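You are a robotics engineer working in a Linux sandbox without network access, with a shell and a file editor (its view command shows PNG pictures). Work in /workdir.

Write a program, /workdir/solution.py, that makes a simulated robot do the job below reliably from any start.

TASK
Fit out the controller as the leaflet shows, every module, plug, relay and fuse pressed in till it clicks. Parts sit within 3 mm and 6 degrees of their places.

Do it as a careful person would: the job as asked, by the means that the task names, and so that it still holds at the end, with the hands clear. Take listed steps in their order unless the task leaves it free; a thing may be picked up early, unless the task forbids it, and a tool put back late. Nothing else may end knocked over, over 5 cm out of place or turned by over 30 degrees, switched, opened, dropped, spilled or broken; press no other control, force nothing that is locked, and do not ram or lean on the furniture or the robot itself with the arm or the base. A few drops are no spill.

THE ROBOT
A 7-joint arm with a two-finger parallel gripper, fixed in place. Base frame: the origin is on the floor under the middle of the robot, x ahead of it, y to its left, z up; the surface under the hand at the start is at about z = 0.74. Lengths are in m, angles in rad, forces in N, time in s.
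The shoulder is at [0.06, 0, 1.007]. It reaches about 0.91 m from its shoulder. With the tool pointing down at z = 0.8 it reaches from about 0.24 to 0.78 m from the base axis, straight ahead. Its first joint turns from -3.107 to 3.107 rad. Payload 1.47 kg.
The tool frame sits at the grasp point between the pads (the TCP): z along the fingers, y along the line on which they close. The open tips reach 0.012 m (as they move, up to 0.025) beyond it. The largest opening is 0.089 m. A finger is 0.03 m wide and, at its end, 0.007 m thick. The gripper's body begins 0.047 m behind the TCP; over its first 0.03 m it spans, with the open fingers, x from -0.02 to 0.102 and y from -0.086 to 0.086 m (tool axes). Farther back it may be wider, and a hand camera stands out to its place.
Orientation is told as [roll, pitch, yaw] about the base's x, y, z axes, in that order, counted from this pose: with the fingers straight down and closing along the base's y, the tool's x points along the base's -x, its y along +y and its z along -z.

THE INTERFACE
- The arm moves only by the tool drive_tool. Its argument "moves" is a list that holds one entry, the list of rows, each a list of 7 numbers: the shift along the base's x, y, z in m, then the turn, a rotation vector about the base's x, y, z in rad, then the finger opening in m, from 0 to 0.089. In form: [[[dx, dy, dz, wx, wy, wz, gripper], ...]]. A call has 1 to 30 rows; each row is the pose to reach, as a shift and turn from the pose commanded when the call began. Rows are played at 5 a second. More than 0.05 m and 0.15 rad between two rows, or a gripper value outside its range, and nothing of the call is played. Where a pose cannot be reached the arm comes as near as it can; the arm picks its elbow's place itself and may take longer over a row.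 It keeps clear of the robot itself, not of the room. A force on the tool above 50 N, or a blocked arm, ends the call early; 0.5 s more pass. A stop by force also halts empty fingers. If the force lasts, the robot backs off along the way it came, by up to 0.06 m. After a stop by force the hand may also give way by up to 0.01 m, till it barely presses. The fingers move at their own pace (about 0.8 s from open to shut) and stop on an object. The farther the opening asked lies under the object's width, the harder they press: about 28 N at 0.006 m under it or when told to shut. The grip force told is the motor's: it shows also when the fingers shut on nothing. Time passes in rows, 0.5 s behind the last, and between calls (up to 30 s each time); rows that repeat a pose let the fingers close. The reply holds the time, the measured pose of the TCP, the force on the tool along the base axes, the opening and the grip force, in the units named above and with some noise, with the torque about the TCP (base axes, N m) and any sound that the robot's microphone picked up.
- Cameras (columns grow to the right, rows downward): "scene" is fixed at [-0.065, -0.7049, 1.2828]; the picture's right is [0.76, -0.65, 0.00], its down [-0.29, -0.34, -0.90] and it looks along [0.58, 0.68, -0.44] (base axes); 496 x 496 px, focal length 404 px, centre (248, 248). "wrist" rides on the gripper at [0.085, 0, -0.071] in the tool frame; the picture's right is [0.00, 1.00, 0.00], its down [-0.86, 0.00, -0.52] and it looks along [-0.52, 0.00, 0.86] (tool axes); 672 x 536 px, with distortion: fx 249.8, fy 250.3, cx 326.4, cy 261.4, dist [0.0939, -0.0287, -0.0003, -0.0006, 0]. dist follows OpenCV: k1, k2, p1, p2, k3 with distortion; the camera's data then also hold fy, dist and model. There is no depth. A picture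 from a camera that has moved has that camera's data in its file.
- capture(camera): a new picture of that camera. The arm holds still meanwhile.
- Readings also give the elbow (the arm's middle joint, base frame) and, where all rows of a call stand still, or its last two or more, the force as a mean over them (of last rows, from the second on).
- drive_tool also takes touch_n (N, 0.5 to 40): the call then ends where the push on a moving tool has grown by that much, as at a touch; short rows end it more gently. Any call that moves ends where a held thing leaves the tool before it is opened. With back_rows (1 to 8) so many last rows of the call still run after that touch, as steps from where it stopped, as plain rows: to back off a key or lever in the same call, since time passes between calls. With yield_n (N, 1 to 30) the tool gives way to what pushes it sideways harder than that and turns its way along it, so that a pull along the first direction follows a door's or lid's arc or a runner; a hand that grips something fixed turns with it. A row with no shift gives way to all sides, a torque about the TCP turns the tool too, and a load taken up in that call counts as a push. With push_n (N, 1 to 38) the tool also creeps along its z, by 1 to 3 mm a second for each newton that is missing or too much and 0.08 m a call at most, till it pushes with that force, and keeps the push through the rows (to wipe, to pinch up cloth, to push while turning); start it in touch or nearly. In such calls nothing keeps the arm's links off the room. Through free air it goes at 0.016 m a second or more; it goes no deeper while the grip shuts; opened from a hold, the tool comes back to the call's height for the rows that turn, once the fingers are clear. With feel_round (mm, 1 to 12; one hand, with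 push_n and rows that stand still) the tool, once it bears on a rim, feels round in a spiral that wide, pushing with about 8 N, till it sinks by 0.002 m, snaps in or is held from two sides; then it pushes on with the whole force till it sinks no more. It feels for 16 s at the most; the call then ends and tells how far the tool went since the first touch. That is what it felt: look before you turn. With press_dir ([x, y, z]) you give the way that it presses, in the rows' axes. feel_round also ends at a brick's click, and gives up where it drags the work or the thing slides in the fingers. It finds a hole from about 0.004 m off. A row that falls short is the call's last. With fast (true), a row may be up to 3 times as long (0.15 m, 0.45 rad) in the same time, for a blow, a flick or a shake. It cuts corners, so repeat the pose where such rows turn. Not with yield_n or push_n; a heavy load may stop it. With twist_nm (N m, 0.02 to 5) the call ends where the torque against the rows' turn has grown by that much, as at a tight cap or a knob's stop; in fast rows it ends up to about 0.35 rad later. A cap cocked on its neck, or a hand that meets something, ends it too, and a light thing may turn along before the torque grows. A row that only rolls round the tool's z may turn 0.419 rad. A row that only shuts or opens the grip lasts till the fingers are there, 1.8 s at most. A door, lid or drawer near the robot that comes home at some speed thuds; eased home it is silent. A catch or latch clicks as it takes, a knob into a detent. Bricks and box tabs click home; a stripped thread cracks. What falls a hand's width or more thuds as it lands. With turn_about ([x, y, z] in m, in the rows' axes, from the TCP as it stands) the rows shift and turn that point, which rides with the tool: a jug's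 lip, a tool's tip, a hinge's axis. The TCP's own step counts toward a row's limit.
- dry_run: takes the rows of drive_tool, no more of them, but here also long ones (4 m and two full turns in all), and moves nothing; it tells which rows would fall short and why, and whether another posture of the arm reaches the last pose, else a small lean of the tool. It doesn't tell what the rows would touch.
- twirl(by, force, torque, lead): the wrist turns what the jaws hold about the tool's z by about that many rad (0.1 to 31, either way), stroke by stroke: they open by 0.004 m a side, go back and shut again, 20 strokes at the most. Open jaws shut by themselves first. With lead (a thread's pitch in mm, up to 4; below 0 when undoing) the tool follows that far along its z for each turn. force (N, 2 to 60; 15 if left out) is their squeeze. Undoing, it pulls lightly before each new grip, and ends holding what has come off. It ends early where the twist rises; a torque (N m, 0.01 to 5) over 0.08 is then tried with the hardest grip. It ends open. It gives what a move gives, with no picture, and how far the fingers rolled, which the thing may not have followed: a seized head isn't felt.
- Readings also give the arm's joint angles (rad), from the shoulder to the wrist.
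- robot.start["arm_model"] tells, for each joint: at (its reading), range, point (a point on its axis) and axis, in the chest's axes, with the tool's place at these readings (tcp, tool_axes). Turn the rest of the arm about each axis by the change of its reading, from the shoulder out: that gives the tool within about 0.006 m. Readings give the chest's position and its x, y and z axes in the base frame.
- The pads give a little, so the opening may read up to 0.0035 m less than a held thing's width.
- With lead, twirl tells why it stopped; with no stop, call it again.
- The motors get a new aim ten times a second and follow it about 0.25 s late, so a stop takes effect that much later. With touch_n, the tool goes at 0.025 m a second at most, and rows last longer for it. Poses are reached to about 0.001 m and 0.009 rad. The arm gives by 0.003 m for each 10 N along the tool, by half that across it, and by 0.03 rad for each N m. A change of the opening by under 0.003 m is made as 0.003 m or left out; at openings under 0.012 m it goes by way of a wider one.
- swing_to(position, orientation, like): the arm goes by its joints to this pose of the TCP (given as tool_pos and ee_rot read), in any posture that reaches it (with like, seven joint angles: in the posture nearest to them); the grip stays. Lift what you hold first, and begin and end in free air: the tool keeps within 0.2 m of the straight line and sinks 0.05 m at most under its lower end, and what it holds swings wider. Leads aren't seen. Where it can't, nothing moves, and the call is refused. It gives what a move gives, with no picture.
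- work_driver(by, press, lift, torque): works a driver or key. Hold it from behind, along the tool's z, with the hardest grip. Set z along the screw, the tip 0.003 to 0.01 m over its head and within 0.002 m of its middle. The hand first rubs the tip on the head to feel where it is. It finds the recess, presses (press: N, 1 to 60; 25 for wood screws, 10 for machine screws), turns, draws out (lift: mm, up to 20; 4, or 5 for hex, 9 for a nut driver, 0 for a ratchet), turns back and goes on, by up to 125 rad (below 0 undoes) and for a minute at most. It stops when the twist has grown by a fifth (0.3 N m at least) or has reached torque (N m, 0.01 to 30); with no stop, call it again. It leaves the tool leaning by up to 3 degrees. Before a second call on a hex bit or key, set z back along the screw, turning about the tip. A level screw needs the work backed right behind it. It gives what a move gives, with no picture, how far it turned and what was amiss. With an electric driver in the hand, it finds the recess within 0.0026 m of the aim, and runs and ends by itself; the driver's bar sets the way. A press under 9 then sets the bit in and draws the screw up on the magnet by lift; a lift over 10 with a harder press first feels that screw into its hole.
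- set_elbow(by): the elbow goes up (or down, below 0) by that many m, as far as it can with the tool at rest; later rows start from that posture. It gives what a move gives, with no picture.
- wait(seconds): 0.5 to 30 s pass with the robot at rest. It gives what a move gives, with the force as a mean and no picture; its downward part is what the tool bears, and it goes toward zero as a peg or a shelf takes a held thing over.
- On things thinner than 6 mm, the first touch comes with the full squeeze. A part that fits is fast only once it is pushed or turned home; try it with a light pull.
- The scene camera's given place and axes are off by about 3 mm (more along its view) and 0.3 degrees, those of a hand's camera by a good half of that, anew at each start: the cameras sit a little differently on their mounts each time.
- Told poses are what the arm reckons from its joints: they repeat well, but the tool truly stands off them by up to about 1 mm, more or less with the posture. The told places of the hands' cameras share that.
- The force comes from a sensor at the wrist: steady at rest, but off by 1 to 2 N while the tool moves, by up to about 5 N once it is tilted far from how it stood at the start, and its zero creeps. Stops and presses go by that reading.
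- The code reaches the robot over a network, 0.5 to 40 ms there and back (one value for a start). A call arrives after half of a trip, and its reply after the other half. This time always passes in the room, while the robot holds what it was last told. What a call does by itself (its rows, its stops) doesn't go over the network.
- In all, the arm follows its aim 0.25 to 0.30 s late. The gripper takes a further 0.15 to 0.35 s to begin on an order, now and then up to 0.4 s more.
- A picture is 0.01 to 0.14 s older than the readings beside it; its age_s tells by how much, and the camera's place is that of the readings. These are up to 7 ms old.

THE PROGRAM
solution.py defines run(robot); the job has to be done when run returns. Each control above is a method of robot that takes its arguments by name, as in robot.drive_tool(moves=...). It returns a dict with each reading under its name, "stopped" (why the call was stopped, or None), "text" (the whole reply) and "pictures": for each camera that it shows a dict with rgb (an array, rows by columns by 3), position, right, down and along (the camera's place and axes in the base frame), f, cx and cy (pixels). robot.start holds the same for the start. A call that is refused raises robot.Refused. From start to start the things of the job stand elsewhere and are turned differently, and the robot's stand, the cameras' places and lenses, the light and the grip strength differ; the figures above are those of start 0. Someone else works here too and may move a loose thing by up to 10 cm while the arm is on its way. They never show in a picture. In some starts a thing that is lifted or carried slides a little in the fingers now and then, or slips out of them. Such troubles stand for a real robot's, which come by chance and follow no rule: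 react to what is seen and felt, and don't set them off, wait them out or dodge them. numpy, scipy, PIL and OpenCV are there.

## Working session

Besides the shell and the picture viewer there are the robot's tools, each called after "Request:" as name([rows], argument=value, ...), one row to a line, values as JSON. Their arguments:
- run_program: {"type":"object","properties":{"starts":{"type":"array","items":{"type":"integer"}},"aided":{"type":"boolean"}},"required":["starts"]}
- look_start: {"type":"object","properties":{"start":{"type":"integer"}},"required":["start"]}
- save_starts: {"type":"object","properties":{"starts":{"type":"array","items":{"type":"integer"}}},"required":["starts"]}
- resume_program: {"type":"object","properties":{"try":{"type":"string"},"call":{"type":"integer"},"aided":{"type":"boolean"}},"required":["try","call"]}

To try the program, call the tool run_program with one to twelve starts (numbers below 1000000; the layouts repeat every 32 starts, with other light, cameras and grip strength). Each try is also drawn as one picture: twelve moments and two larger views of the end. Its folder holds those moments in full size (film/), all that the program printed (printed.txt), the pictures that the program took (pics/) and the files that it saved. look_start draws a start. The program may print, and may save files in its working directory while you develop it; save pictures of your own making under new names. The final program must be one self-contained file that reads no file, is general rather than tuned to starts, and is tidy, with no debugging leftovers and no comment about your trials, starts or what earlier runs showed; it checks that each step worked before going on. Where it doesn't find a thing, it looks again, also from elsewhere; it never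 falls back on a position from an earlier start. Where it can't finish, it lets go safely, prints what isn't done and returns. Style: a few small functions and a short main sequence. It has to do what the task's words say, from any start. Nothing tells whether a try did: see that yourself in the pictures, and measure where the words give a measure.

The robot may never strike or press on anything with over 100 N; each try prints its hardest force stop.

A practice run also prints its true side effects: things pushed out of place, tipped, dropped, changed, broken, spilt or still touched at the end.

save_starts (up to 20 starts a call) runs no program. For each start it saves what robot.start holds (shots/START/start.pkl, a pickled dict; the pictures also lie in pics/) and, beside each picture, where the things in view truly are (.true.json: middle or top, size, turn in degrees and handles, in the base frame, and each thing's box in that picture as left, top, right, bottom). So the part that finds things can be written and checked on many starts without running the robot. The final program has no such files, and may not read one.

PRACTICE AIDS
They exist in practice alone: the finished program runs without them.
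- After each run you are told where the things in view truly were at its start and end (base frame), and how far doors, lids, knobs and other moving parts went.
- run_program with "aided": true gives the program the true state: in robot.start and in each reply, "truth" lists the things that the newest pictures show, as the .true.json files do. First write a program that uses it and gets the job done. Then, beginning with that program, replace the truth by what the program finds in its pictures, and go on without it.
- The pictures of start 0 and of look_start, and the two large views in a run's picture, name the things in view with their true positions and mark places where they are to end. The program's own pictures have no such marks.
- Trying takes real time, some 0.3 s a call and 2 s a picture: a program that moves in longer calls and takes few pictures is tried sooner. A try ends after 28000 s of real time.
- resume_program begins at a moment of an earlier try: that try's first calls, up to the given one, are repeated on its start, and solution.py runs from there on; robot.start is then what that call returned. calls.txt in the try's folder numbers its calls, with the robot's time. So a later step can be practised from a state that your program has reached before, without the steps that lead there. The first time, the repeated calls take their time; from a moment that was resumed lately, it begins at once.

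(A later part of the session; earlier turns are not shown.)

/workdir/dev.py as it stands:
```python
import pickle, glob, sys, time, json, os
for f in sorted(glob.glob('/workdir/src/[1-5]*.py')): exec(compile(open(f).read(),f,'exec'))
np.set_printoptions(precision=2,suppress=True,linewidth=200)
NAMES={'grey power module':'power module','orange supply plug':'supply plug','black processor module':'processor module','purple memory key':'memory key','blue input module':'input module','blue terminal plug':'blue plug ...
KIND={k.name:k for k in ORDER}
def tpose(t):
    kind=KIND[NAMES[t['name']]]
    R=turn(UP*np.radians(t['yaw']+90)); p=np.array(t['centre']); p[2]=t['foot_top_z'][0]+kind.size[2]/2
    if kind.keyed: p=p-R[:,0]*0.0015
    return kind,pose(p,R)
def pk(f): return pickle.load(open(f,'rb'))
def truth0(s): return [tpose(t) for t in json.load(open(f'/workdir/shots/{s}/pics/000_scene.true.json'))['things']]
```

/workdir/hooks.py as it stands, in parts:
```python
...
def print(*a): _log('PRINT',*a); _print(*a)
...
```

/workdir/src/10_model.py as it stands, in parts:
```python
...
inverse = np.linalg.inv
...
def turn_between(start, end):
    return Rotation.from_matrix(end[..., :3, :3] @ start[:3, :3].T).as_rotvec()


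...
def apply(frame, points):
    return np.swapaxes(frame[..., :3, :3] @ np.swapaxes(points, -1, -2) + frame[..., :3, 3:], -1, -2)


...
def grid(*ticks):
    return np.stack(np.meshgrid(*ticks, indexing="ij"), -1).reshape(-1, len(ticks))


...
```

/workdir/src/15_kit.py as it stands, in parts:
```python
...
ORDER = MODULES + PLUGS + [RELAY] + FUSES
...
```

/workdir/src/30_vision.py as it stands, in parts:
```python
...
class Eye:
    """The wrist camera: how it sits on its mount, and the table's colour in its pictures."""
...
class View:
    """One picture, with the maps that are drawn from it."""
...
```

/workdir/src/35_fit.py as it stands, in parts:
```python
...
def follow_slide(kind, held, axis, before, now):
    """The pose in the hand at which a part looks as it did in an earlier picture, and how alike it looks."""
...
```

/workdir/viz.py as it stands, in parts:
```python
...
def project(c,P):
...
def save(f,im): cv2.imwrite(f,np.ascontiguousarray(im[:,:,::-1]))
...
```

```bash
cd /workdir; ls runs/012_start1 | head -5; cut -c1-170 runs/012_start1/log.txt | head -170
```

```text
calls.txt
film
film.png
log.txt
p001.pkl
[6|4|p2] board 0.99 [646.9 -19.3 740. ] yaw0 up[0.0, 0.0, 1.0]
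[6|4|p2] leaflet 0.8 [781.3  21.3 740. ] yaw-4 up[0.0, 0.0, 1.0]
[23|14|p8] calibrated [644.3 -19.6 740.1] yaw-0 up[0.0, 0.0, 1.0] [1.1 2.  2.2]
[23|14|p8]  SURVEY
[39|29|p18]  find power module 0.58 [785.3 331.6 768. ] yaw24 up[0.0, 0.0, 1.0]  ERR[ 0.7 -0.8  0.5] dyaw-0 tilt0
[39|29|p18]  find processor module 0.74 [ 726.4 -250.3  768. ] yaw-25 up[0.0, 0.0, 1.0]  ERR[0.7 1.  0.5] dyaw0 tilt0
[39|30|p18]  find input module 0.68 [657.6 351.1 768. ] yaw11 up[0.0, 0.0, 1.0]  ERR[ 0.1 -0.6  0.5] dyaw1 tilt0
[39|30|p18]  find output module 0.67 [ 788.2 -347.4  768. ] yaw15 up[0.0, 0.0, 1.0]  ERR[1.7 2.  0.5] dyaw0 tilt0
[39|31|p18]  find analogue module 0.74 [ 678.1 -377.2  768. ] yaw-17 up[0.0, 0.0, 1.0]  ERR[1.5 1.3 0.5] dyaw0 tilt0
[39|31|p18]  find bus module 0.78 [658.5 214.  768. ] yaw15 up[0.0, 0.0, 1.0]  ERR[-0.  -0.7  0.5] dyaw1 tilt0
[39|32|p18]  find supply plug 0.63 [ 516.4 -227.3  753. ] yaw12 up[0.0, 0.0, 1.0]  ERR[ 0.4 -0.3  0. ] dyaw-1 tilt0
[39|32|p18]  find memory key 0.51 [473.8 426.6 753. ] yaw163 up[0.0, 0.0, 1.0]  ERR[ 0.8 -0.4  0. ] dyaw-178 tilt0
[39|32|p18]  find blue plug 0.73 [565.3 309.  753. ] yaw-174 up[0.0, 0.0, 1.0]  ERR[ 0.3 -0.   0. ] dyaw-180 tilt0
[39|33|p18]  find red plug 0.76 [ 463.5 -269.9  753. ] yaw167 up[0.0, 0.0, 1.0]  ERR[0.5 0.1 0. ] dyaw179 tilt0
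[39|33|p18]  find yellow plug 0.73 [ 590.3 -334.1  753. ] yaw157 up[0.0, 0.0, 1.0]  ERR[1.3 0.9 0. ] dyaw-179 tilt0
[39|33|p18]  find green plug 0.67 [574.2 231.8 753. ] yaw-149 up[0.0, 0.0, 1.0]  ERR[ 0.2 -0.2  0. ] dyaw-180 tilt0
[39|34|p18]  find relay 0.56 [480.6 111.8 758. ] yaw3 up[0.0, 0.0, 1.0]  ERR[  75.6 -146.2    0. ] dyaw-1 tilt0
[39|34|p18]  find relay 0.69 [413.4 319.4 758. ] yaw-172 up[0.0, 0.0, 1.0]  ERR[ 0.4 -0.6  0. ] dyaw-178 tilt0
[39|34|p18]  find relay 0.56 [ 393.7 -168.   758. ] yaw157 up[0.0, 0.0, 1.0]  ERR[-0.3 -0.   0. ] dyaw-179 tilt0
[39|35|p18]  find relay 0.59 [ 365.8 -239.3  758. ] yaw38 up[0.0, 0.0, 1.0]  ERR[-0.2 -0.3  0. ] dyaw2 tilt0
[39|35|p18]  find relay 0.67 [405.2 258.  758. ] yaw-176 up[0.0, 0.0, 1.0]  ERR[ 0.2 -0.   0. ] dyaw180 tilt0
[39|38|p18]  find 1 A fuse 0.46 [ 660.7 -452.1  754. ] yaw-167 up[0.0, 0.0, 1.0] 
[39|39|p18]  find 2 A fuse 0.46 [460.9 325.3 754. ] yaw25 up[0.0, 0.0, 1.0] 
[39|40|p18]  find 4 A fuse 0.58 [ 415.1 -383.   754. ] yaw-157 up[0.0, 0.0, 1.0] 
[39|41|p18] MOVE power module seat from [785.3 331.6 768. ] yaw24 up[0.0, 0.0, 1.0] axis 1 lean 25 twist 0.0 tip [ 7.   0.  -5.6]
[55|46|p19]   refine power module [0.5, 0.79] moved [-0.4  0.8  0.4]  ERR[ 0.3 -0.   0.9] dyaw-0 tilt0 
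[63|50|p21]   gripped 0.048 27.5
[66|53|p22]   slide 0.81 [ 0.   0.  -0.1] [-0.  0. -0.]  ERR[-0.1  0.6  0.5] dyaw0 tilt0
[71|55|p22]       [ 0.2  1.1 13.7] [ 0.4  0.4 -2.8] [ 0.  -0.1  0.2]
[72|56|p22]    reply ['stopped in row 1: the force on the tool changed by as much as was asked; the commanded pose now lies on the ro']
[72|56|p22]       [-0.2 -0.3  8.4] [ 0.9  0.2 -3.4] [ 0.  -0.1  0.2]
[73|57|p22]       [-0.  -0.3  8.2] [0.  0.1 0.6] [ 0.  -0.2  0.2]
[74|57|p22]       [0.1 0.  7.2] [ 2.  -1.   2.7] [-0.1 -0.3  0.2]
[76|58|p22]       [0.1 0.1 7. ] [-0.9 -1.1  5.8] [-0.1 -0.3  0.2]
[77|59|p22]       [-0.1  0.   6.9] [-2.9 -0.1  8.8] [-0.1 -0.5  0.2]
[78|59|p22]       [-0.2 -0.2  5.7] [-0.5  0.3  9.2] [ 0.1 -0.6  0.3]
[79|60|p22]       [-0.3 -0.2  5.2] [-0.5 -0.8 11.2] [ 0.1 -0.7  0.3]
[80|61|p22]       [-0.5 -0.1  4.7] [-1.4 -1.  12.9] [ 0.1 -0.8  0.2]
[81|61|p22]       [-0.6 -0.1  4.2] [-1.8 -0.5 14.9] [ 0.2 -0.9  0.2]
[83|62|p22]    reply ['heard: snap']
[83|62|p22]       [-0.7  0.   0.8] [ 1.1  0.8 13. ] [ 0.1 -0.8  0.3]
[84|63|p22]       [-0.7  0.   0.8] [5.  1.4 5.6] [ 0.1 -0.8  0.4]
[84|63|p22]   push -> True
[87|64|p22]    drive fell short [-3.  -2.6 -5.2] [-0.1  0.7 -0.5] [0.2 0.7 0.2]
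[87|65|p23]   misfit 0.9 0.7  ERR[ 0.8  0.4 -0.4] dyaw-0 tilt1
[87|66|p23] MOVE processor module seat from [ 726.4 -250.3  768. ] yaw-25 up[0.0, 0.0, 1.0] axis 1 lean 5 twist 0.1 tip [ 0.5  0.  -6. ]
[92|69|p24]   refine processor module [0.59, 0.9] moved [-0.8 -1.6  0.1]  ERR[-0.1 -0.6  0.6] dyaw-0 tilt0 
[92|69|p24]   refine output module [0.44, 0.76] moved [-1.9 -2.7 -0. ]  ERR[-0.2 -0.7  0.5] dyaw1 tilt0 
[98|72|p26]   gripped 0.04 27.3
[101|75|p27]   slide 0.76 [-0.  -0.  -0.2] [ 0. -0.  0.]  ERR[ 0.7 -0.3  0.7] dyaw0 tilt0
[105|77|p27]       [ 0.1 -0.2 13.6] [ 0.   0.2 -1.5] [0.1 0.1 0. ]
[106|77|p27]    reply ['stopped in row 2: the force on the tool changed by as much as was asked; the commanded pose now lies on the ro']
[106|77|p27]       [0.7 0.  7.4] [-0.2  0.2 -0.6] [0.1 0.2 0. ]
[108|78|p27]       [0.7 0.  7.4] [-0.7  0.2  2.4] [0.1 0.1 0. ]
[109|79|p27]       [0.8 0.  6.9] [-2.2  0.1  5. ] [0.1 0.  0. ]
[110|80|p27]       [ 0.2 -0.2  6.3] [-2.3  0.1  7.4] [ 0.1 -0.4  0. ]
[111|80|p27]       [-0.  -0.2  6.1] [-1.5 -0.5  8.4] [ 0.1 -0.5  0.1]
[112|81|p27]       [-0.2 -0.3  5.9] [-2.1  0.2 10.9] [ 0.1 -0.7  0.1]
[114|82|p27]       [-0.  -0.3  4.1] [-1.3  0.3 11.2] [ 0.1 -0.5  0.1]
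[115|82|p27]       [-0.1 -0.2  4. ] [-1.5 -0.5 13.5] [ 0.1 -0.6  0.1]
[116|83|p27]       [-0.2 -0.3  3.7] [-2.2  0.3 15.9] [ 0.2 -0.8  0.1]
[117|83|p27]    reply ['heard: snap']
[117|83|p27]       [-0.3 -0.2  0.4] [ 1.9  0.6 13. ] [ 0.1 -0.9  0.1]
[118|84|p27]       [-0.2 -0.1  0.4] [3.9 0.8 5.9] [ 0.1 -0.7  0.1]
[118|84|p27]   push -> True
[122|85|p27]    drive fell short [-5.2 -0.6 -6.4] [-0.1  0.7 -0. ] [0.1 0.3 0. ]
[122|86|p28]   misfit 0.2 0.7  ERR[ 0.8  0.4 -0.4] dyaw-0 tilt1
[122|87|p28] MOVE input module seat from [657.6 351.1 768. ] yaw11 up[0.0, 0.0, 1.0] axis 1 lean nan twist 0.3 tip [-0.  0. -8.]
[127|90|p29]   refine blue plug [0.61, 0.74] moved [ 0.4  0.6 -0.1]  ERR[ 0.6  0.6 -0.1] dyaw-179 tilt0 
[134|93|p31]   gripped 0.0279 28.1
[138|96|p32]   slide 0.85 [-0.5  0.  -0.5] [-0.  -0.4  0. ]  ERR[-0.1 -0.6  0.1] dyaw0 tilt0
[145|99|p32]       [-0.7 -0.5 13.9] [ 0.1  0.4 -0.9] [-0.2  0.1  0.2]
[146|100|p32]    reply ['stopped in row 1: the force on the tool changed by as much as was asked; the commanded pose now lies on the ro']
[146|100|p32]       [0.1 0.  7.8] [ 0.7  0.9 -1.4] [-0.1  0.1  0.2]
[147|100|p32]       [0.2 0.  7.5] [-0.1  0.7  1.7] [-0.1 -0.   0.2]
[148|101|p32]       [ 0.1 -0.2  6.4] [-0.5  0.7  3.5] [-0.1 -0.   0.2]
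[150|101|p32]       [ 0.  -0.3  6.2] [-0.6  1.3  4.7] [-0.1 -0.1  0.2]
[151|102|p32]       [ 0.  -0.2  6.1] [-4.7  0.9  9.3] [-0.1 -0.2  0.2]
[152|102|p32]       [-0.4 -0.1  5.8] [-2.   0.4 10.2] [-0.2 -0.6  0.2]
[153|103|p32]       [-0.5 -0.1  5.6] [-2.8  1.  12.8] [-0.1 -0.8  0.2]
[154|104|p32]       [-0.8  0.1  3.4] [-0.5  0.5 12.5] [-0.2 -0.8  0.2]
[156|104|p32]       [-0.8  0.2  3.3] [-2.   0.5 15.3] [-0.2 -0.8  0.2]
[157|105|p32]       [-1.   0.1  2.9] [-0.8  0.6 16.9] [-0.2 -0.9  0.2]
[158|106|p32]    reply ['heard: snap']
[158|106|p32]       [-1.   0.1  0.2] [ 1.4  0.6 13.9] [-0.1 -0.8  0.2]
[159|106|p32]       [-1.   0.1  0.2] [5.3 0.6 7.3] [-0.1 -0.8  0.2]
[159|106|p32]   push -> True
[162|107|p32]    drive fell short [-5.   0.3 -6.6] [-0.1  0.6 -0. ] [0.3 0.3 0. ]
[162|108|p33]   misfit 1.0 1.1  ERR[ 0.8  0.4 -0.4] dyaw-0 tilt1
[162|109|p33] MOVE output module seat from [ 786.3 -350.1  768. ] yaw16 up[0.0, 0.0, 1.0] axis 1 lean 35 twist -0.9 tip [8.7 0.  8.5]
[172|114|p36]   gripped 0.0279 27.6
[176|118|p37]   slide 0.9 [-0.5  0.  -0.3] [ 0.  -1.4  0. ]  ERR[-0.9 -0.   0.1] dyaw0 tilt0
[184|122|p37]       [ 0.4 -0.3 14.4] [ 0.7  1.1 -0.7] [ 0.   0.  -0.1]
[185|122|p37]    reply ['stopped in row 1: the force on the tool changed by as much as was asked; the commanded pose now lies on the ro']
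[185|122|p37]       [0.3 0.  8.3] [ 0.3  1.2 -0.7] [ 0.   0.2 -0.1]
[186|123|p37]       [ 0.3 -0.3  8.4] [-0.6  0.7  1.8] [-0.  -0.1 -0.2]
[188|123|p37]       [-0.7 -0.4  6.9] [-2.8  1.9  5.3] [ 0.1  0.  -0. ]
[189|124|p37]       [-1.  -0.3  6.7] [-1.8  1.9  6.8] [ 0.1 -0.2 -0. ]
[190|125|p37]       [-1.2 -0.2  6.5] [-2.2  1.4  9.1] [ 0.  -0.4  0. ]
[191|125|p37]       [-1.6  0.1  6.1] [0.1 1.7 9.5] [-0.1 -0.8 -0.1]
[192|126|p37]       [-1.8  0.1  5.7] [-1.7  1.6 12.2] [ 0.  -0.9  0. ]
[194|127|p37]       [-2.4  0.2  5.4] [-2.   0.9 14.7] [-0.1 -1.3  0. ]
[195|127|p37]       [-2.5  0.2  5.2] [-2.7  0.9 16.3] [-0.2 -1.3 -0. ]
[196|128|p37]       [-3.1  0.   4.7] [-1.2  1.5 18.1] [-0.1 -1.7  0. ]
[197|129|p37]       [-3.1  0.2  1.3] [ 2.6  1.4 16.4] [-0.2 -1.2 -0.2]
[198|130|p37]    reply ['heard: snap']
[198|130|p37]       [-2.8  0.1  1. ] [ 0.4  2.2 18.8] [-0.2 -0.9 -0.1]
[199|130|p37]       [-2.8  0.1  1. ] [5.3 1.5 9.3] [-0.2 -0.9 -0.1]
[199|130|p37]   push -> True
[202|132|p37]    drive fell short [-5.1  1.  -8.4] [ 0.   0.9 -0.1] [0.8 1.1 0.4]
[202|133|p38]   misfit 2.5 2.5  ERR[ 1.7  0.4 -1.4] dyaw-0 tilt2
[202|133|p38]   PRESS output module
[209|135|p38]       [-0.1  0.  13.4] [0.2 0.4 0.2] [ 0.  0. -0.]
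[210|136|p38]    reply ['stopped in row 2: the force on the tool changed by as much as was asked; the commanded pose now lies on the ro']
[210|136|p38]       [ 1.5 -0.2  1.1] [0.1 0.4 0.9] [ 0.  0. -0.]
[212|136|p38]       [ 2.1 -0.2  1. ] [0.3 0.3 3.2] [-0.  -0.1 -0. ]
[213|137|p38]       [ 2.3 -0.2  0.9] [0.3 0.6 5.6] [-0.  -0.2 -0. ]
[214|138|p38]       [ 2.8 -0.3  1. ] [-0.3  0.6  8.4] [ 0.  -0.3  0. ]
[215|138|p38]       [ 3.1 -0.3  0.9] [-0.3  0.3 10.9] [ 0.  -0.4  0. ]
[216|139|p38]       [ 3.5 -0.2  0.5] [-1.9  0.3 13.7] [ 0.  -0.4  0. ]
[218|140|p38]       [ 3.1 -0.5  0.2] [-1.9  0.5 14.7] [ 0.  -0.5  0. ]
[219|140|p38]       [ 2.6 -0.1 -0.2] [-3.8  0.8 17.7] [-0.  -0.6 -0. ]
[220|141|p38]       [ 2.3 -0.1 -0.4] [-2.5  1.  19.3] [-0.  -0.9 -0. ]
[221|141|p38]       [ 2.2  0.  -0.4] [-0.9  0.4 20.1] [-0.1 -1.1 -0. ]
[222|142|p38]       [ 2.2  0.1 -0.5] [-2.6  0.6 23.4] [-0.1 -1.1 -0. ]
[224|143|p38]       [ 1.9 -0.1 -0.6] [-1.   0.7 25.3] [-0.1 -1.4 -0. ]
[225|143|p38]       [ 1.9 -0.1 -0.7] [-2.7  0.7 28.5] [-0.1 -1.4 -0. ]
[226|144|p38]       [ 1.8 -0.2 -0.7] [-1.8  0.9 30.7] [-0.1 -1.6  0. ]
[227|144|p38]       [ 1.8 -0.1 -0.7] [-2.   0.6 33.1] [-0.2 -1.8 -0. ]
[228|145|p38]       [ 1.7  0.  -0.7] [ 1.   0.5 31.9] [-0.2 -2.   0. ]
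[230|146|p38]       [ 1.7  0.2 -0.7] [-1.9  0.2 35.3] [-0.3 -1.9 -0. ]
[231|147|p38]       [ 1.7  0.  -0.7] [-0.7  0.4 35.1] [-0.2 -2.  -0. ]
[232|147|p38]       [ 1.7  0.  -0.7] [-0.7  0.5 35.1] [-0.2 -2.  -0. ]
[233|148|p38]       [ 1.6  0.1 -0.6] [ 8.4 -0.4 19.3] [-0.2 -2.  -0. ]
[233|148|p38]   push -> False
[234|148|p38]    drive fell short [-10.7   0.4 -17.2] [0.2 2.  0. ] [0.1 0.2 0. ]
[234|149|p39]   misfit 1.8 1.0  ERR[-0.3  0.4  0.6] dyaw-0 tilt0
[234|150|p39] MOVE analogue module seat from [ 678.1 -377.2  768. ] yaw-17 up[0.0, 0.0, 1.0] axis 1 lean 15 twist -0.3 tip [ 4.9  0.  -2.8]
[238|152|p40]   refine yellow plug [0.86, 0.9] moved [-0.4 -2.4 -0.2]  ERR[ 0.8 -1.6 -0.2] dyaw179 tilt0 
[238|152|p40]   refine 1 A fuse [0.42, 0.6] moved [-2.9 -3.4 -0.6]  
[244|155|p42]   gripped 0.0279 27.5
[247|158|p43]   slide 0.71 [-0.1  0.  -0.9] [ 0.   0.5 -0. ]  ERR[ 0.7  0.3 -0.8] dyaw-0 tilt0
[252|161|p43]       [-0.   0.4 14.5] [ 0.3  0.6 -0.9] [-0.3 -0.1 -0.1]
[253|161|p43]    reply ['stopped in row 1: the force on the tool changed by as much as was asked; the commanded pose now lies on the ro']
[253|161|p43]       [0.3 0.2 6.5] [ 1.8  0.3 -1.5] [-0.3 -0.3 -0.1]
[254|162|p43]       [0.8 0.1 6.5] [-0.8 -1.3  1.8] [-0.1  0.3 -0.2]
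[256|163|p43]       [ 0.8 -0.1  5.5] [-0.8 -0.7  4. ] [-0.1  0.1 -0.1]
[257|164|p43]       [ 0.7 -0.1  5.1] [ 0.2 -0.3  5.7] [-0.1 -0.1 -0. ]
[258|164|p43]       [1.  0.1 4.8] [-2.1  0.5  7.6] [-0.1 -0.  -0. ]
[259|165|p43]       [ 1.  -0.1  4.2] [-1.1  0.8  8.8] [-0.1 -0.4  0.1]
[260|166|p43]       [ 0.9 -0.1  3.8] [-1.9  1.1 10.8] [-0.1 -0.4  0.1]
[262|166|p43]       [0.6 0.  3.3] [-1.4  1.5 12.8] [-0.1 -0.7  0.1]
[263|167|p43]       [0.5 0.1 2.8] [-1.3  1.1 15. ] [-0.2 -0.8  0. ]
[264|168|p43]       [0.4 0.  2.6] [-2.   1.  16.6] [-0.2 -0.8  0.2]
[265|168|p43]    reply ['heard: snap']
[265|168|p43]       [ 0.3  0.4 -1.2] [ 1.  -0.1 13.4] [-0.2 -0.8  0. ]
[266|169|p43]       [ 0.3  0.4 -1.2] [ 5.2 -1.   6.5] [-0.2 -0.9  0. ]
[266|169|p43]   push -> True
[269|170|p43]    drive fell short [-4.8 -0.6 -7.4] [ 0.3  0.8 -0. ] [0.4 0.5 0. ]
[269|171|p44]   misfit 1.0 0.4  ERR[-0.3  0.4 -0.4] dyaw-0 tilt0
[269|172|p44] MOVE bus module seat from [658.5 214.  768. ] yaw15 up[0.0, 0.0, 1.0] axis 1 lean 0 twist 0.1 tip [-0.  0. -8.]
[279|178|p47]   gripped 0.0279 28.2
[282|180|p48]   slide 0.66 [-3.   0.  -1.6] [ 0.  -1.6 -0. ]  ERR[-2.5  0.2 -1.3] dyaw-0 tilt0
[288|183|p48]       [ 0.3  0.  13.2] [ 0.1  0.3 -1. ] [-0.1  0.1  0. ]
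[289|184|p48]    reply ['stopped in row 2: the force on the tool changed by as much as was asked; the commanded pose now lies on the ro']
[289|184|p48]       [1.5 0.  6.7] [-0.5  0.3  0.6] [-0.  -0.3 -0. ]
[290|185|p48]       [1.9 0.  6.6] [-1.6  0.8  3.1] [ 0.  -0.5  0.1]
[292|185|p48]       [ 1.7 -0.1  6.4] [-0.3  0.7  3.8] [ 0.  -0.8  0.1]
[293|186|p48]       [ 1.6 -0.1  6.3] [-2.2  1.2  7. ] [ 0.  -0.9  0.1]
[294|187|p48]       [ 1.4 -0.3  6.2] [-2.3  1.   9.2] [-0.1 -1.2  0.1]
```

```bash
cd /workdir && grep -v '\]       \[' runs/012_start1/log.txt | sed -n '/MOVE bus/,$p' | grep -v "as much as was asked" | cut -c1-170 | head -75; sed -n '171,200p' runs/012_start1/log.txt | cut -c1-100
```

```text
[269|172|p44] MOVE bus module seat from [658.5 214.  768. ] yaw15 up[0.0, 0.0, 1.0] axis 1 lean 0 twist 0.1 tip [-0.  0. -8.]
[279|178|p47]   gripped 0.0279 28.2
[282|180|p48]   slide 0.66 [-3.   0.  -1.6] [ 0.  -1.6 -0. ]  ERR[-2.5  0.2 -1.3] dyaw-0 tilt0
[310|196|p48]   push -> False
[310|197|p49]   slide 0.77 [-1.7 -0.   0.6] [-0.   3.8  0. ]  ERR[-1.1 -0.6 -0.4] dyaw0 tilt7
[314|199|p49]    drive fell short [ -6.3   2.  -14.2] [ 0.3  1.4 -0.1] [0.  0.3 0.3]
[314|199|p50]   misfit 4.8 5.3  ERR[ 1.7  0.4 -4.4] dyaw-0 tilt6
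[314|199|p50]   PRESS bus module
[344|216|p50]   push -> False
[345|216|p50]    reply ['stopped in row 3: the held thing left the tool; the commanded pose is now the measured one']
[345|216|p50]    drive fell short [-10.    2.6 -21.1] [ 0.5  2.3 -0.1] [-0.1  0.4 -0.3]
[345|217|p51]   misfit 0.4 4.0  ERR[ 1.7  0.4 -3.4] dyaw-0 tilt6
[345|217|p51]   PRESS bus module
[371|230|p51]   push -> False
[372|231|p51]    drive fell short [-10.5   2.5 -17.5] [ 0.6  2.1 -0. ] [0.2 0.2 0.2]
[372|232|p52]   misfit 3.8 1.7  ERR[ 1.7  0.4 -3.4] dyaw-0 tilt6
[372|232|p52]   PRESS bus module
[398|245|p52]   push -> False
[400|245|p52]    drive fell short [ -9.7   3.1 -17.5] [0.6 2.  0. ] [0.  0.3 0.2]
[400|245|p52] PRINT bus module: it does not snap home
[400|246|p52]  EXAMINE bus module doubtful
[411|255|p55]  find bus module 0.33 [ 639.8 -157.2  754. ] yaw0 up[0.0, 1.0, -0.0]  ERR[ -2.7   5.3 -37. ] dyaw0 tilt5
[411|255|p55]   refine bus module [0.47, 0.24] moved [ 0.   0.5 -0.4]  ERR[ -2.7   5.8 -37.4] dyaw-0 tilt5 
[411|268|p55] MOVE supply plug to [380.   0. 753.] yaw12 up[0.0, 0.0, 1.0] from [ 516.4 -227.3  753. ] yaw12 up[0.0, 0.0, 1.0] axis 1 lean 5 twist -0.7 tip [ 0.5  0.  -6.
[430|274|p56]   refine supply plug [0.78, 0.88] moved [-0.1  0.4 -0.2]  ERR[ 0.2  0.1 -0.2] dyaw-0 tilt0 
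[434|276|p57]   refine supply plug [0.15, 0.76] moved [ 0.3 -0.   0.2]  ERR[ 0.6  0.1 -0. ] dyaw-1 tilt0 
[437|277|p58]   gripped 0.0161 27.7
[440|280|p59]   slide 0.89 [-0.4 -0.  -0.6] [ 0.   0.1 -0. ]  ERR[ 0.2 -0.1 -0.6] dyaw0 tilt0
[443|282|p59]    drive fell short [-0.1 -0.4  3.2] [ 0.1 -0.1  0. ] [0.5 0.3 0.8]
[445|296|p59] MOVE yellow plug to [ 520.  -460.   752.8] yaw155 up[0.0, 0.0, 1.0] from [ 589.8 -336.6  752.8] yaw155 up[0.0, 0.0, 1.0] axis 1 lean 0 twist -0.1 tip [-0.  
[462|301|p60]   refine yellow plug [0.86, 0.98] moved [ 0.1  2.6 -0.3]  ERR[ 1.   1.  -0.4] dyaw180 tilt0 
[466|304|p61]   refine yellow plug [0.82, 0.82] moved [ 0.2 -0.7  0.8]  ERR[1.2 0.3 0.4] dyaw179 tilt0 
[469|305|p62]   gripped 0.0161 28.2
[471|308|p63]   slide 0.74 [ 2.3  0.  -1.6] [-0. -1. -0.]  ERR[-0.6  1.3 -1.6] dyaw-180 tilt0
[474|310|p63]    drive fell short [-0.3 -0.3  3. ] [-0.1  0.2 -0.1] [0.2 0.1 0.5]
[476|324|p63] MOVE red plug to [ 580. -340.  753.] yaw167 up[0.0, 0.0, 1.0] from [ 463.5 -269.9  753. ] yaw167 up[0.0, 0.0, 1.0] axis 1 lean 0 twist -0.4 tip [-0.  0. -8.
[491|329|p64]   refine red plug [0.83, 0.95] moved [ 0.1 -0.2 -0.2]  ERR[ 0.5 -0.1 -0.2] dyaw-180 tilt0 
[491|329|p64]   refine relay [0.42, 0.81] moved [-0.2  0.9 -0. ]  ERR[-0.5  0.9 -0. ] dyaw179 tilt0 
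[491|329|p64]   refine relay [0.45, 0.71] moved [-0.3  0.3  0.3]  ERR[-0.4 -0.   0.3] dyaw-4 tilt0 
[491|329|p64]   refine 4 A fuse [0.49, 0.77] moved [-0.3 -0.5 -0.2]  
[495|332|p65]   refine red plug [0.8, 0.86] moved [-0.1  0.3  0.5]  ERR[0.5 0.2 0.3] dyaw179 tilt0 
[498|333|p66]   gripped 0.0161 27.4
[500|336|p67]   slide 0.93 [ 0.3  0.  -0.3] [-0.  -0.1  0. ]  ERR[-0.2 -0.5 -0.3] dyaw-180 tilt0
[504|337|p67]    drive fell short [-0.5  0.   3.9] [ 0.1  0.1 -0.2] [ 0.3 -0.1  0.6]
[506|353|p67] MOVE red plug to [ 460. -280.  753.] yaw167 up[0.0, 0.0, 1.0] from [ 580. -340.  753.] yaw167 up[0.0, 0.0, 1.0] axis 1 lean 0 twist -0.4 tip [-0.  0. -8.]
[522|358|p68]   refine red plug [0.84, 0.97] moved [-0.6  0.4 -0.3]  ERR[ 0.4  0.4 -0.3] dyaw180 tilt0 
[525|359|p69]   refine red plug [0.81, 0.86] moved [ 0.4 -0.4  0.4]  ERR[0.8 0.  0. ] dyaw180 tilt0 
[528|361|p70]   gripped 0.0161 27.8
[530|363|p71]   slide 0.86 [ 0.6  0.  -0.2] [-0.  -0.1  0. ]  ERR[0.1 0.6 0.2] dyaw-180 tilt0
[534|365|p71]    drive fell short [-0.  -0.2  4.1] [ 0.1 -0.  -0.2] [0.3 0.3 0.7]
[536|379|p71] MOVE red plug to [ 600. -320.  753.] yaw167 up[0.0, 0.0, 1.0] from [ 460. -280.  753.] yaw167 up[0.0, 0.0, 1.0] axis 1 lean 0 twist -0.4 tip [-0.  0. -8.]
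[550|384|p72]   refine red plug [0.83, 0.95] moved [ 0.3 -0.1 -0.3]  ERR[ 0.3 -0.1 -0.3] dyaw-180 tilt0 
[550|384|p72]   refine relay [0.39, 0.67] moved [-0.2  0.4 -0.3]  ERR[-0.6  0.4 -0.1] dyaw-5 tilt0 
[550|384|p72]   refine 4 A fuse [0.51, 0.79] moved [-0.2  0.5  0.1]  
[554|386|p73]   refine red plug [0.8, 0.85] moved [-0.   0.   0.3]  ERR[ 0.3 -0.1 -0.1] dyaw180 tilt0 
[557|387|p74]   gripped 0.0161 27.6
[559|390|p75]   slide 0.93 [ 0.1 -0.   0.1] [-0.  0. -0.]  ERR[ 0.  -0.1 -0.1] dyaw-180 tilt0
[562|391|p75]    drive fell short [0.3 0.1 3.7] [ 0.1  0.  -0.2] [0.3 0.3 0.8]
[565|406|p75] MOVE red plug to [ 480. -300.  753.] yaw167 up[0.0, 0.0, 1.0] from [ 600. -320.  753.] yaw167 up[0.0, 0.0, 1.0] axis 1 lean 0 twist -0.3 tip [-0.  0. -8.]
[580|410|p76]   refine red plug [0.85, 0.95] moved [-0.1  0.4 -0.3]  ERR[-0.1  0.4 -0.3] dyaw180 tilt0 
[583|412|p77]   refine red plug [0.79, 0.85] moved [0.7 0.1 0.3]  ERR[ 0.6  0.5 -0. ] dyaw180 tilt0 
[586|414|p78]   gripped 0.0161 27.9
[588|416|p79]   slide 0.94 [ 0.7  0.  -0.1] [ 0.  -0.4  0. ]  ERR[ 0.1  0.3 -0.6] dyaw-180 tilt0
[591|417|p79]    drive fell short [1.1 0.  3.7] [-0.1  0.  -0.1] [0.2 0.3 0.8]
[594|431|p79] MOVE red plug to [ 620. -320.  753.] yaw167 up[0.0, 0.0, 1.0] from [ 480. -300.  753.] yaw167 up[0.0, 0.0, 1.0] axis 1 lean 0 twist -0.4 tip [-0.  0. -8.]
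[608|436|p80]   refine red plug [0.85, 0.96] moved [ 1.8 -0.  -0.2]  ERR[ 0.8 -0.  -0.2] dyaw-180 tilt0 
[608|436|p80]   refine 4 A fuse [0.68, 0.84] moved [-0.1 -0.2  0. ]  
[612|438|p81]   refine red plug [0.79, 0.86] moved [0.3 0.1 0.3]  ERR[1.1 0.1 0.1] dyaw-180 tilt0 
[614|439|p82]   gripped 0.0161 28.2
[617|441|p83]   slide 0.88 [ 0.6 -0.   0.2] [ 0.  -0.3  0. ]  ERR[-0.2 -0.1  0.3] dyaw-180 tilt0
[620|443|p83]    drive fell short [ 0.1 -0.2  4.4] [-0.1 -0.1 -0.1] [0.5 0.2 0.6]
[623|458|p83] MOVE red plug to [ 500. -300.  753.] yaw167 up[0.0, 0.0, 1.0] from [ 620. -320.  753.] yaw167 up[0.0, 0.0, 1.0] axis 1 lean 0 twist -0.3 tip [-0.  0. -8.]
[638|463|p84]   refine red plug [0.86, 0.96] moved [ 1.3 -0.9 -0.4]  ERR[ 1.3 -0.9 -0.4] dyaw-180 tilt0 
[642|465|p85]   refine red plug [0.77, 0.83] moved [-0.7  0.8  0.5]  ERR[ 0.6 -0.1  0.1] dyaw180 tilt0 
[644|467|p86]   gripped 0.0161 27.7
[295|187|p48]       [ 1.2 -0.2  6. ] [-2.8  0.5 11.3] [-0.1 -1.5  0.1]
[296|188|p48]       [ 0.9 -0.1  5.3] [-1.7  0.6 12.2] [-0.1 -1.9  0.1]
[298|189|p48]       [ 0.5 -0.3  4.4] [-2.4  0.8 13.3] [-0.2 -1.9  0.1]
[299|189|p48]       [-0.2 -0.2  2.5] [-1.5  0.  12.9] [-0.2 -2.   0.1]
[300|190|p48]       [-0.2 -0.2  2.3] [-1.4  0.2 15.4] [-0.2 -2.   0.1]
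[301|191|p48]       [-0.2 -0.2  2.3] [-3.1  0.7 18.7] [-0.2 -2.   0.1]
[302|191|p48]       [-0.2 -0.2  2.3] [-1.1  0.8 21.3] [-0.2 -1.9  0.1]
[304|192|p48]       [-0.2 -0.2  2.2] [-1.3  0.3 23.9] [-0.2 -1.9  0.1]
[305|193|p48]       [-0.2 -0.2  2.2] [-1.4  1.2 25.3] [-0.2 -1.9  0.1]
[306|194|p48]       [-0.3 -0.2  2.1] [-0.3  0.3 24.8] [-0.3 -2.   0.1]
[307|194|p48]       [-0.3 -0.2  2.1] [-1.3  0.7 27.4] [-0.3 -2.   0.1]
[308|195|p48]       [-0.4 -0.2  2. ] [ 0.   0.1 28. ] [-0.3 -2.2  0.1]
[310|196|p48]       [-0.4 -0.2  2. ] [ 0.   0.1 27.8] [-0.3 -2.2  0.1]
[310|196|p48]       [-3.   0.1  1.8] [ 3.8 -1.3 14.1] [-0.3 -1.7  0. ]
[310|196|p48]   push -> False
[310|197|p49]   slide 0.77 [-1.7 -0.   0.6] [-0.   3.8  0. ]  ERR[-1.1 -0.6 -0.4] dyaw0 tilt7
[314|199|p49]    drive fell short [ -6.3   2.  -14.2] [ 0.3  1.4 -0.1] [0.  0.3 0.3]
[314|199|p50]   misfit 4.8 5.3  ERR[ 1.7  0.4 -4.4] dyaw-0 tilt6
[314|199|p50]   PRESS bus module
[319|202|p50]       [-0.  -0.3 13.3] [0.1 0.2 0.2] [-0.2 -0.2 -0. ]
[320|202|p50]    reply ['stopped in row 2: the force on the tool changed by as much as was asked; th
[320|202|p50]       [-0.  -0.2  4.1] [-0.2  0.4  0.8] [-0.2 -0.2 -0. ]
[322|203|p50]       [ 0.2 -0.2  4. ] [-1.2  0.5  3.5] [-0.2 -0.2 -0. ]
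[323|203|p50]       [ 0.1 -0.2  4. ] [-1.1  0.3  5.8] [-0.2 -0.4 -0.1]
[324|204|p50]       [ 0.1 -0.3  3.9] [-1.5  1.1  8.4] [-0.2 -0.5 -0. ]
[325|204|p50]       [-0.  -0.3  3.8] [-1.4  0.7 10.6] [-0.3 -0.7  0. ]
[326|205|p50]       [-0.  -0.3  3.8] [-3.   1.2 13.6] [-0.3 -0.7  0. ]
[327|206|p50]       [-0.1 -0.2  3.8] [-3.2  0.8 16.1] [-0.3 -0.9 -0.1]
[329|206|p50]       [-0.3 -0.1  3.8] [ 0.3  0.3 17.4] [-0.4 -1.3  0. ]
[330|207|p50]       [-0.2 -0.2  3.7] [-3.2  1.4 21.2] [-0.4 -1.2  0. ]
```

```bash
cd /workdir && cat >> dev.py <<'E'
import viz
def rec(run,n):
    r=pk(f'/workdir/runs/{run}/p{n:03d}.pkl'); r['pic']['rgb']=cv2.imdecode(r['png'],1); return r
def rview(run,n,eye=None):
    r=rec(run,n)
    if eye is None: eye=Eye(r['pic']); eye.mount=r['mount']; eye.table=r['table']
    v=View(eye,r['pic'],r['tool'],r['gap']); v.r=r; return v
def draw(v,boxes,im,col=(255,255,255),sc=1,off=(0,0)):
    for b in boxes:
        c=apply(b.pose,grid(*np.outer(b.half,(-1,1))))
        for i in range(8):
            for j in (1,2,4):
                if i<i^j:
                    u=(v.project(np.linspace(c[i],c[i^j],8))-off+0.5)*sc-0.5
                    if np.abs(u).max()<3000: cv2.polylines(im,[(u*8).astype(np.int32)],False,col,1,cv2.LINE_AA,3)
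def sheet(run,ns,crop=(40,420,136,536),cols=4,sc=1,f='v/a.png'):
    ims=[]
    for n in ns:
        im=np.ascontiguousarray(rec(run,n)['pic']['rgb'][crop[0]:crop[1],crop[2]:crop[3]]); im=cv2.resize(im,None,fx=sc,fy=sc,interpolation=cv2.INTER_AREA if sc<1 else cv2.INTER_CUBIC); cv2.putText(im,str(n),(4,16),0,0.6,(255,0,255),2); ims.append(im)
    ims+=[ims[0]*0]*(-len(ims)%cols)
    viz.save(f,np.vstack([np.hstack(ims[i:i+cols]) for i in range(0,len(ims),cols)]))
E
python3 -c "
from dev import *
sheet('012_start1',[47,48,49,50,53,54],cols=3,sc=1.3)"
```

```text
(no output)
```

View /workdir/v/a.png

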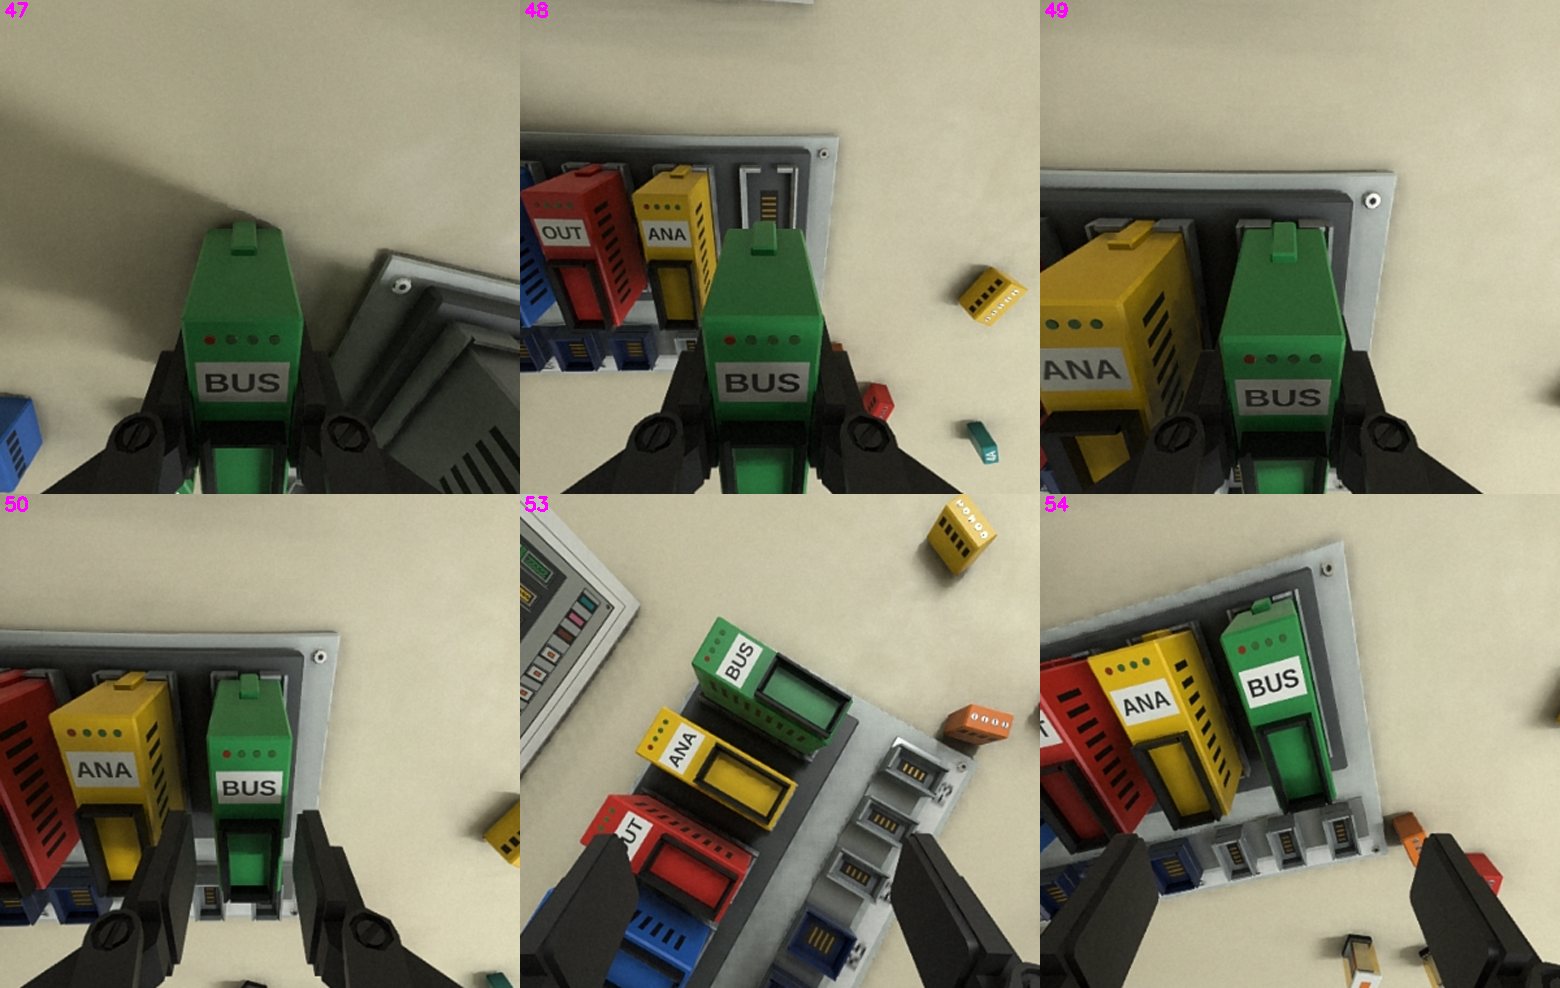

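```bash
cd /workdir && python3 -c "
from dev import *
v0=rview('012_start1',47); C=inverse(v0.tool)@v0.told
for n in (19,22,24,27,32,37,43,46,47,48,49,50,60,63):
    v=rview('012_start1',n); T=v.told@inverse(C); print(n,(T-v.tool)[:3,3]*1000,np.degrees(turn_between(v.tool,T)),v.r['pic'].get('age_s'))
"; grep -m1 "as much as" runs/012_start1/log.txt; grep -m3 -i "commanded pose now lies" -r runs/009_start1/printed.txt runs/010_start1/printed.txt | cut -c1-420 | head -2; head -c 1500 runs/012_start1/calls.txt | tail -c 700
```

```text
19 [-0.34 -0.04 -0.08] [-0.05 -0.05  0.  ] 0.104
22 [-0.25  0.01 -0.26] [-0.07 -0.01 -0.13] 0.108
24 [-0.03  0.21  0.07] [-0.07  0.02 -0.03] 0.113
27 [-0.21  0.24 -0.29] [-0.09  0.02  0.03] 0.11
32 [ 0.02 -0.01 -0.17] [-0.04 -0.04  0.05] 0.096
37 [ 0.01 -0.01 -0.25] [-0.08  0.06  0.01] 0.115
43 [-0.26  0.09 -0.1 ] [-0.09 -0.01  0.  ] 0.112
46 [-0.4  -0.02  0.01] [-0.03 -0.   -0.01] 0.115
47 [ 0.  0. -0.] [ 0. -0. -0.] 0.12
48 [-0.25 -0.53 -0.22] [-0.1   0.08 -0.03] 0.119
49 [-0.12  0.31  0.15] [-0.05  0.01 -0.05] 0.104
50 [ 0.   -0.03 -0.03] [-0.07  0.01  0.04] 0.094
60 [0.16 0.6  0.11] [-0.07  0.12  0.05] 0.12
63 [-0.75 -0.23  0.17] [-0.1   0.13 -0.04] 0.113
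[72|56|p22]    reply ['stopped in row 1: the force on the tool changed by as much as was asked; the commanded pose now lies on the ro']
runs/010_start1/printed.txt:  touch [0.0 0.1 8.5|0.0 1.1 -2.0|-0.04 0.08 -0.02|0.1] ["stopped in row 1: the force on the tool changed by as much as was asked; the commanded pose now lies on the row's line, as far along as the tool got"]
runs/010_start1/printed.txt:  touch [0.4 0.3 8.2|-0.7 0.1 -0.1|-0.03 -0.01 0.02|0.0] ["stopped in row 1: the force on the tool changed by as much as was asked; the commanded pose now lies on the row's line, as far along as the tool got"]
rive_tool
45 62.7 s capture
46 64.0 s drive_tool
47 66.1 s swing_to
48 66.1 s capture
49 69.5 s drive_tool
50 70.7 s drive_tool
51 71.9 s drive_tool
52 73.1 s drive_tool
53 74.3 s drive_tool
54 75.5 s drive_tool
55 76.7 s drive_tool
56 77.8 s drive_tool
57 79.0 s drive_tool
58 80.2 s drive_tool
59 81.4 s drive_tool
60 82.6 s drive_tool
61 83.6 s drive_tool
62 86.1 s drive_tool
63 87.3 s drive_tool
64 87.3 s capture
65 89.2 s drive_tool
66 90.4 s drive_tool
67 92.5 s swing_to
68 92.5 s capture
69 96.2 s drive_tool
70 96.2 s capture
71 97.3 s drive_tool
72 98.5 s drive_tool
73 98.5 s capture
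74 99.8 s drive_tool
75 101.4 s swing_to
76 101.5 s capture
77 104.0 s drive_tool
78 105.2 s drive_tool
```

```bash
cd /workdir && cat > t1.py <<'E'
from dev import *
v0=rview('012_start1',47); C=inverse(v0.tool)@v0.told
for a,b,kind in ((21,22,0),(26,27,1),(31,32,2),(36,37,3),(42,43,4),(47,48,5),(47,49,5),(58,59,6),(62,63,10),(66,67,9),(70,71,9)):
    A=rview('012_start1',a); B=rview('012_start1',b,A.eye); out=[]
    for fix in (0,1):
        if fix: A.tool=A.told@inverse(C); B.tool=B.told@inverse(C)
        q,H=follow_slide(ORDER[kind],B.r['held'],1,A,B); out.append(f"{q:.2f} {(inverse(B.r['held'])@H)[:3,3]*1000} {np.degrees(turn_between(B.r['held'],H))[1]:.1f}")
    print(a,b,' | '.join(out))
E
python3 t1.py
```

```text
21 22 0.80 [ 0.01  0.   -0.1 ] 0.0 | 0.83 [-0.   -0.    0.05] -0.2
26 27 0.75 [-0.09 -0.   -0.29] -0.0 | 0.74 [-0.02 -0.    0.06] -0.1
31 32 0.84 [-0.42  0.   -0.44] -0.5 | 0.87 [-0.43  0.   -0.04] -0.4
36 37 0.90 [-0.16  0.   -0.49] -0.8 | 0.92 [-0.17  0.   -0.01] -0.3
42 43 0.73 [-0.07  0.   -0.41] 0.3 | 0.84 [ 0.05  0.   -0.12] 0.3
47 48 0.65 [-2.77  0.   -1.73] -1.1 | 0.83 [0.21 0.   0.04] 0.2
47 49 0.76 [-2.03 -0.    0.96] 3.0 | 0.76 [-0.25  0.    1.67] 3.8
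58 59 0.89 [-0.2  0.  -0.4] 0.3 | 0.89 [-0.27 -0.   -0.28] 0.1
62 63 0.73 [ 2.08  0.   -1.38] -1.0 | 0.95 [ 0.38  0.   -0.31] -0.2
66 67 0.94 [ 0.2   0.   -0.21] -0.1 | 0.95 [ 0.26  0.   -0.22] -0.1
70 71 0.84 [ 0.61  0.   -0.2 ] -0.2 | 0.92 [ 0.18  0.   -0.16] -0.1
```

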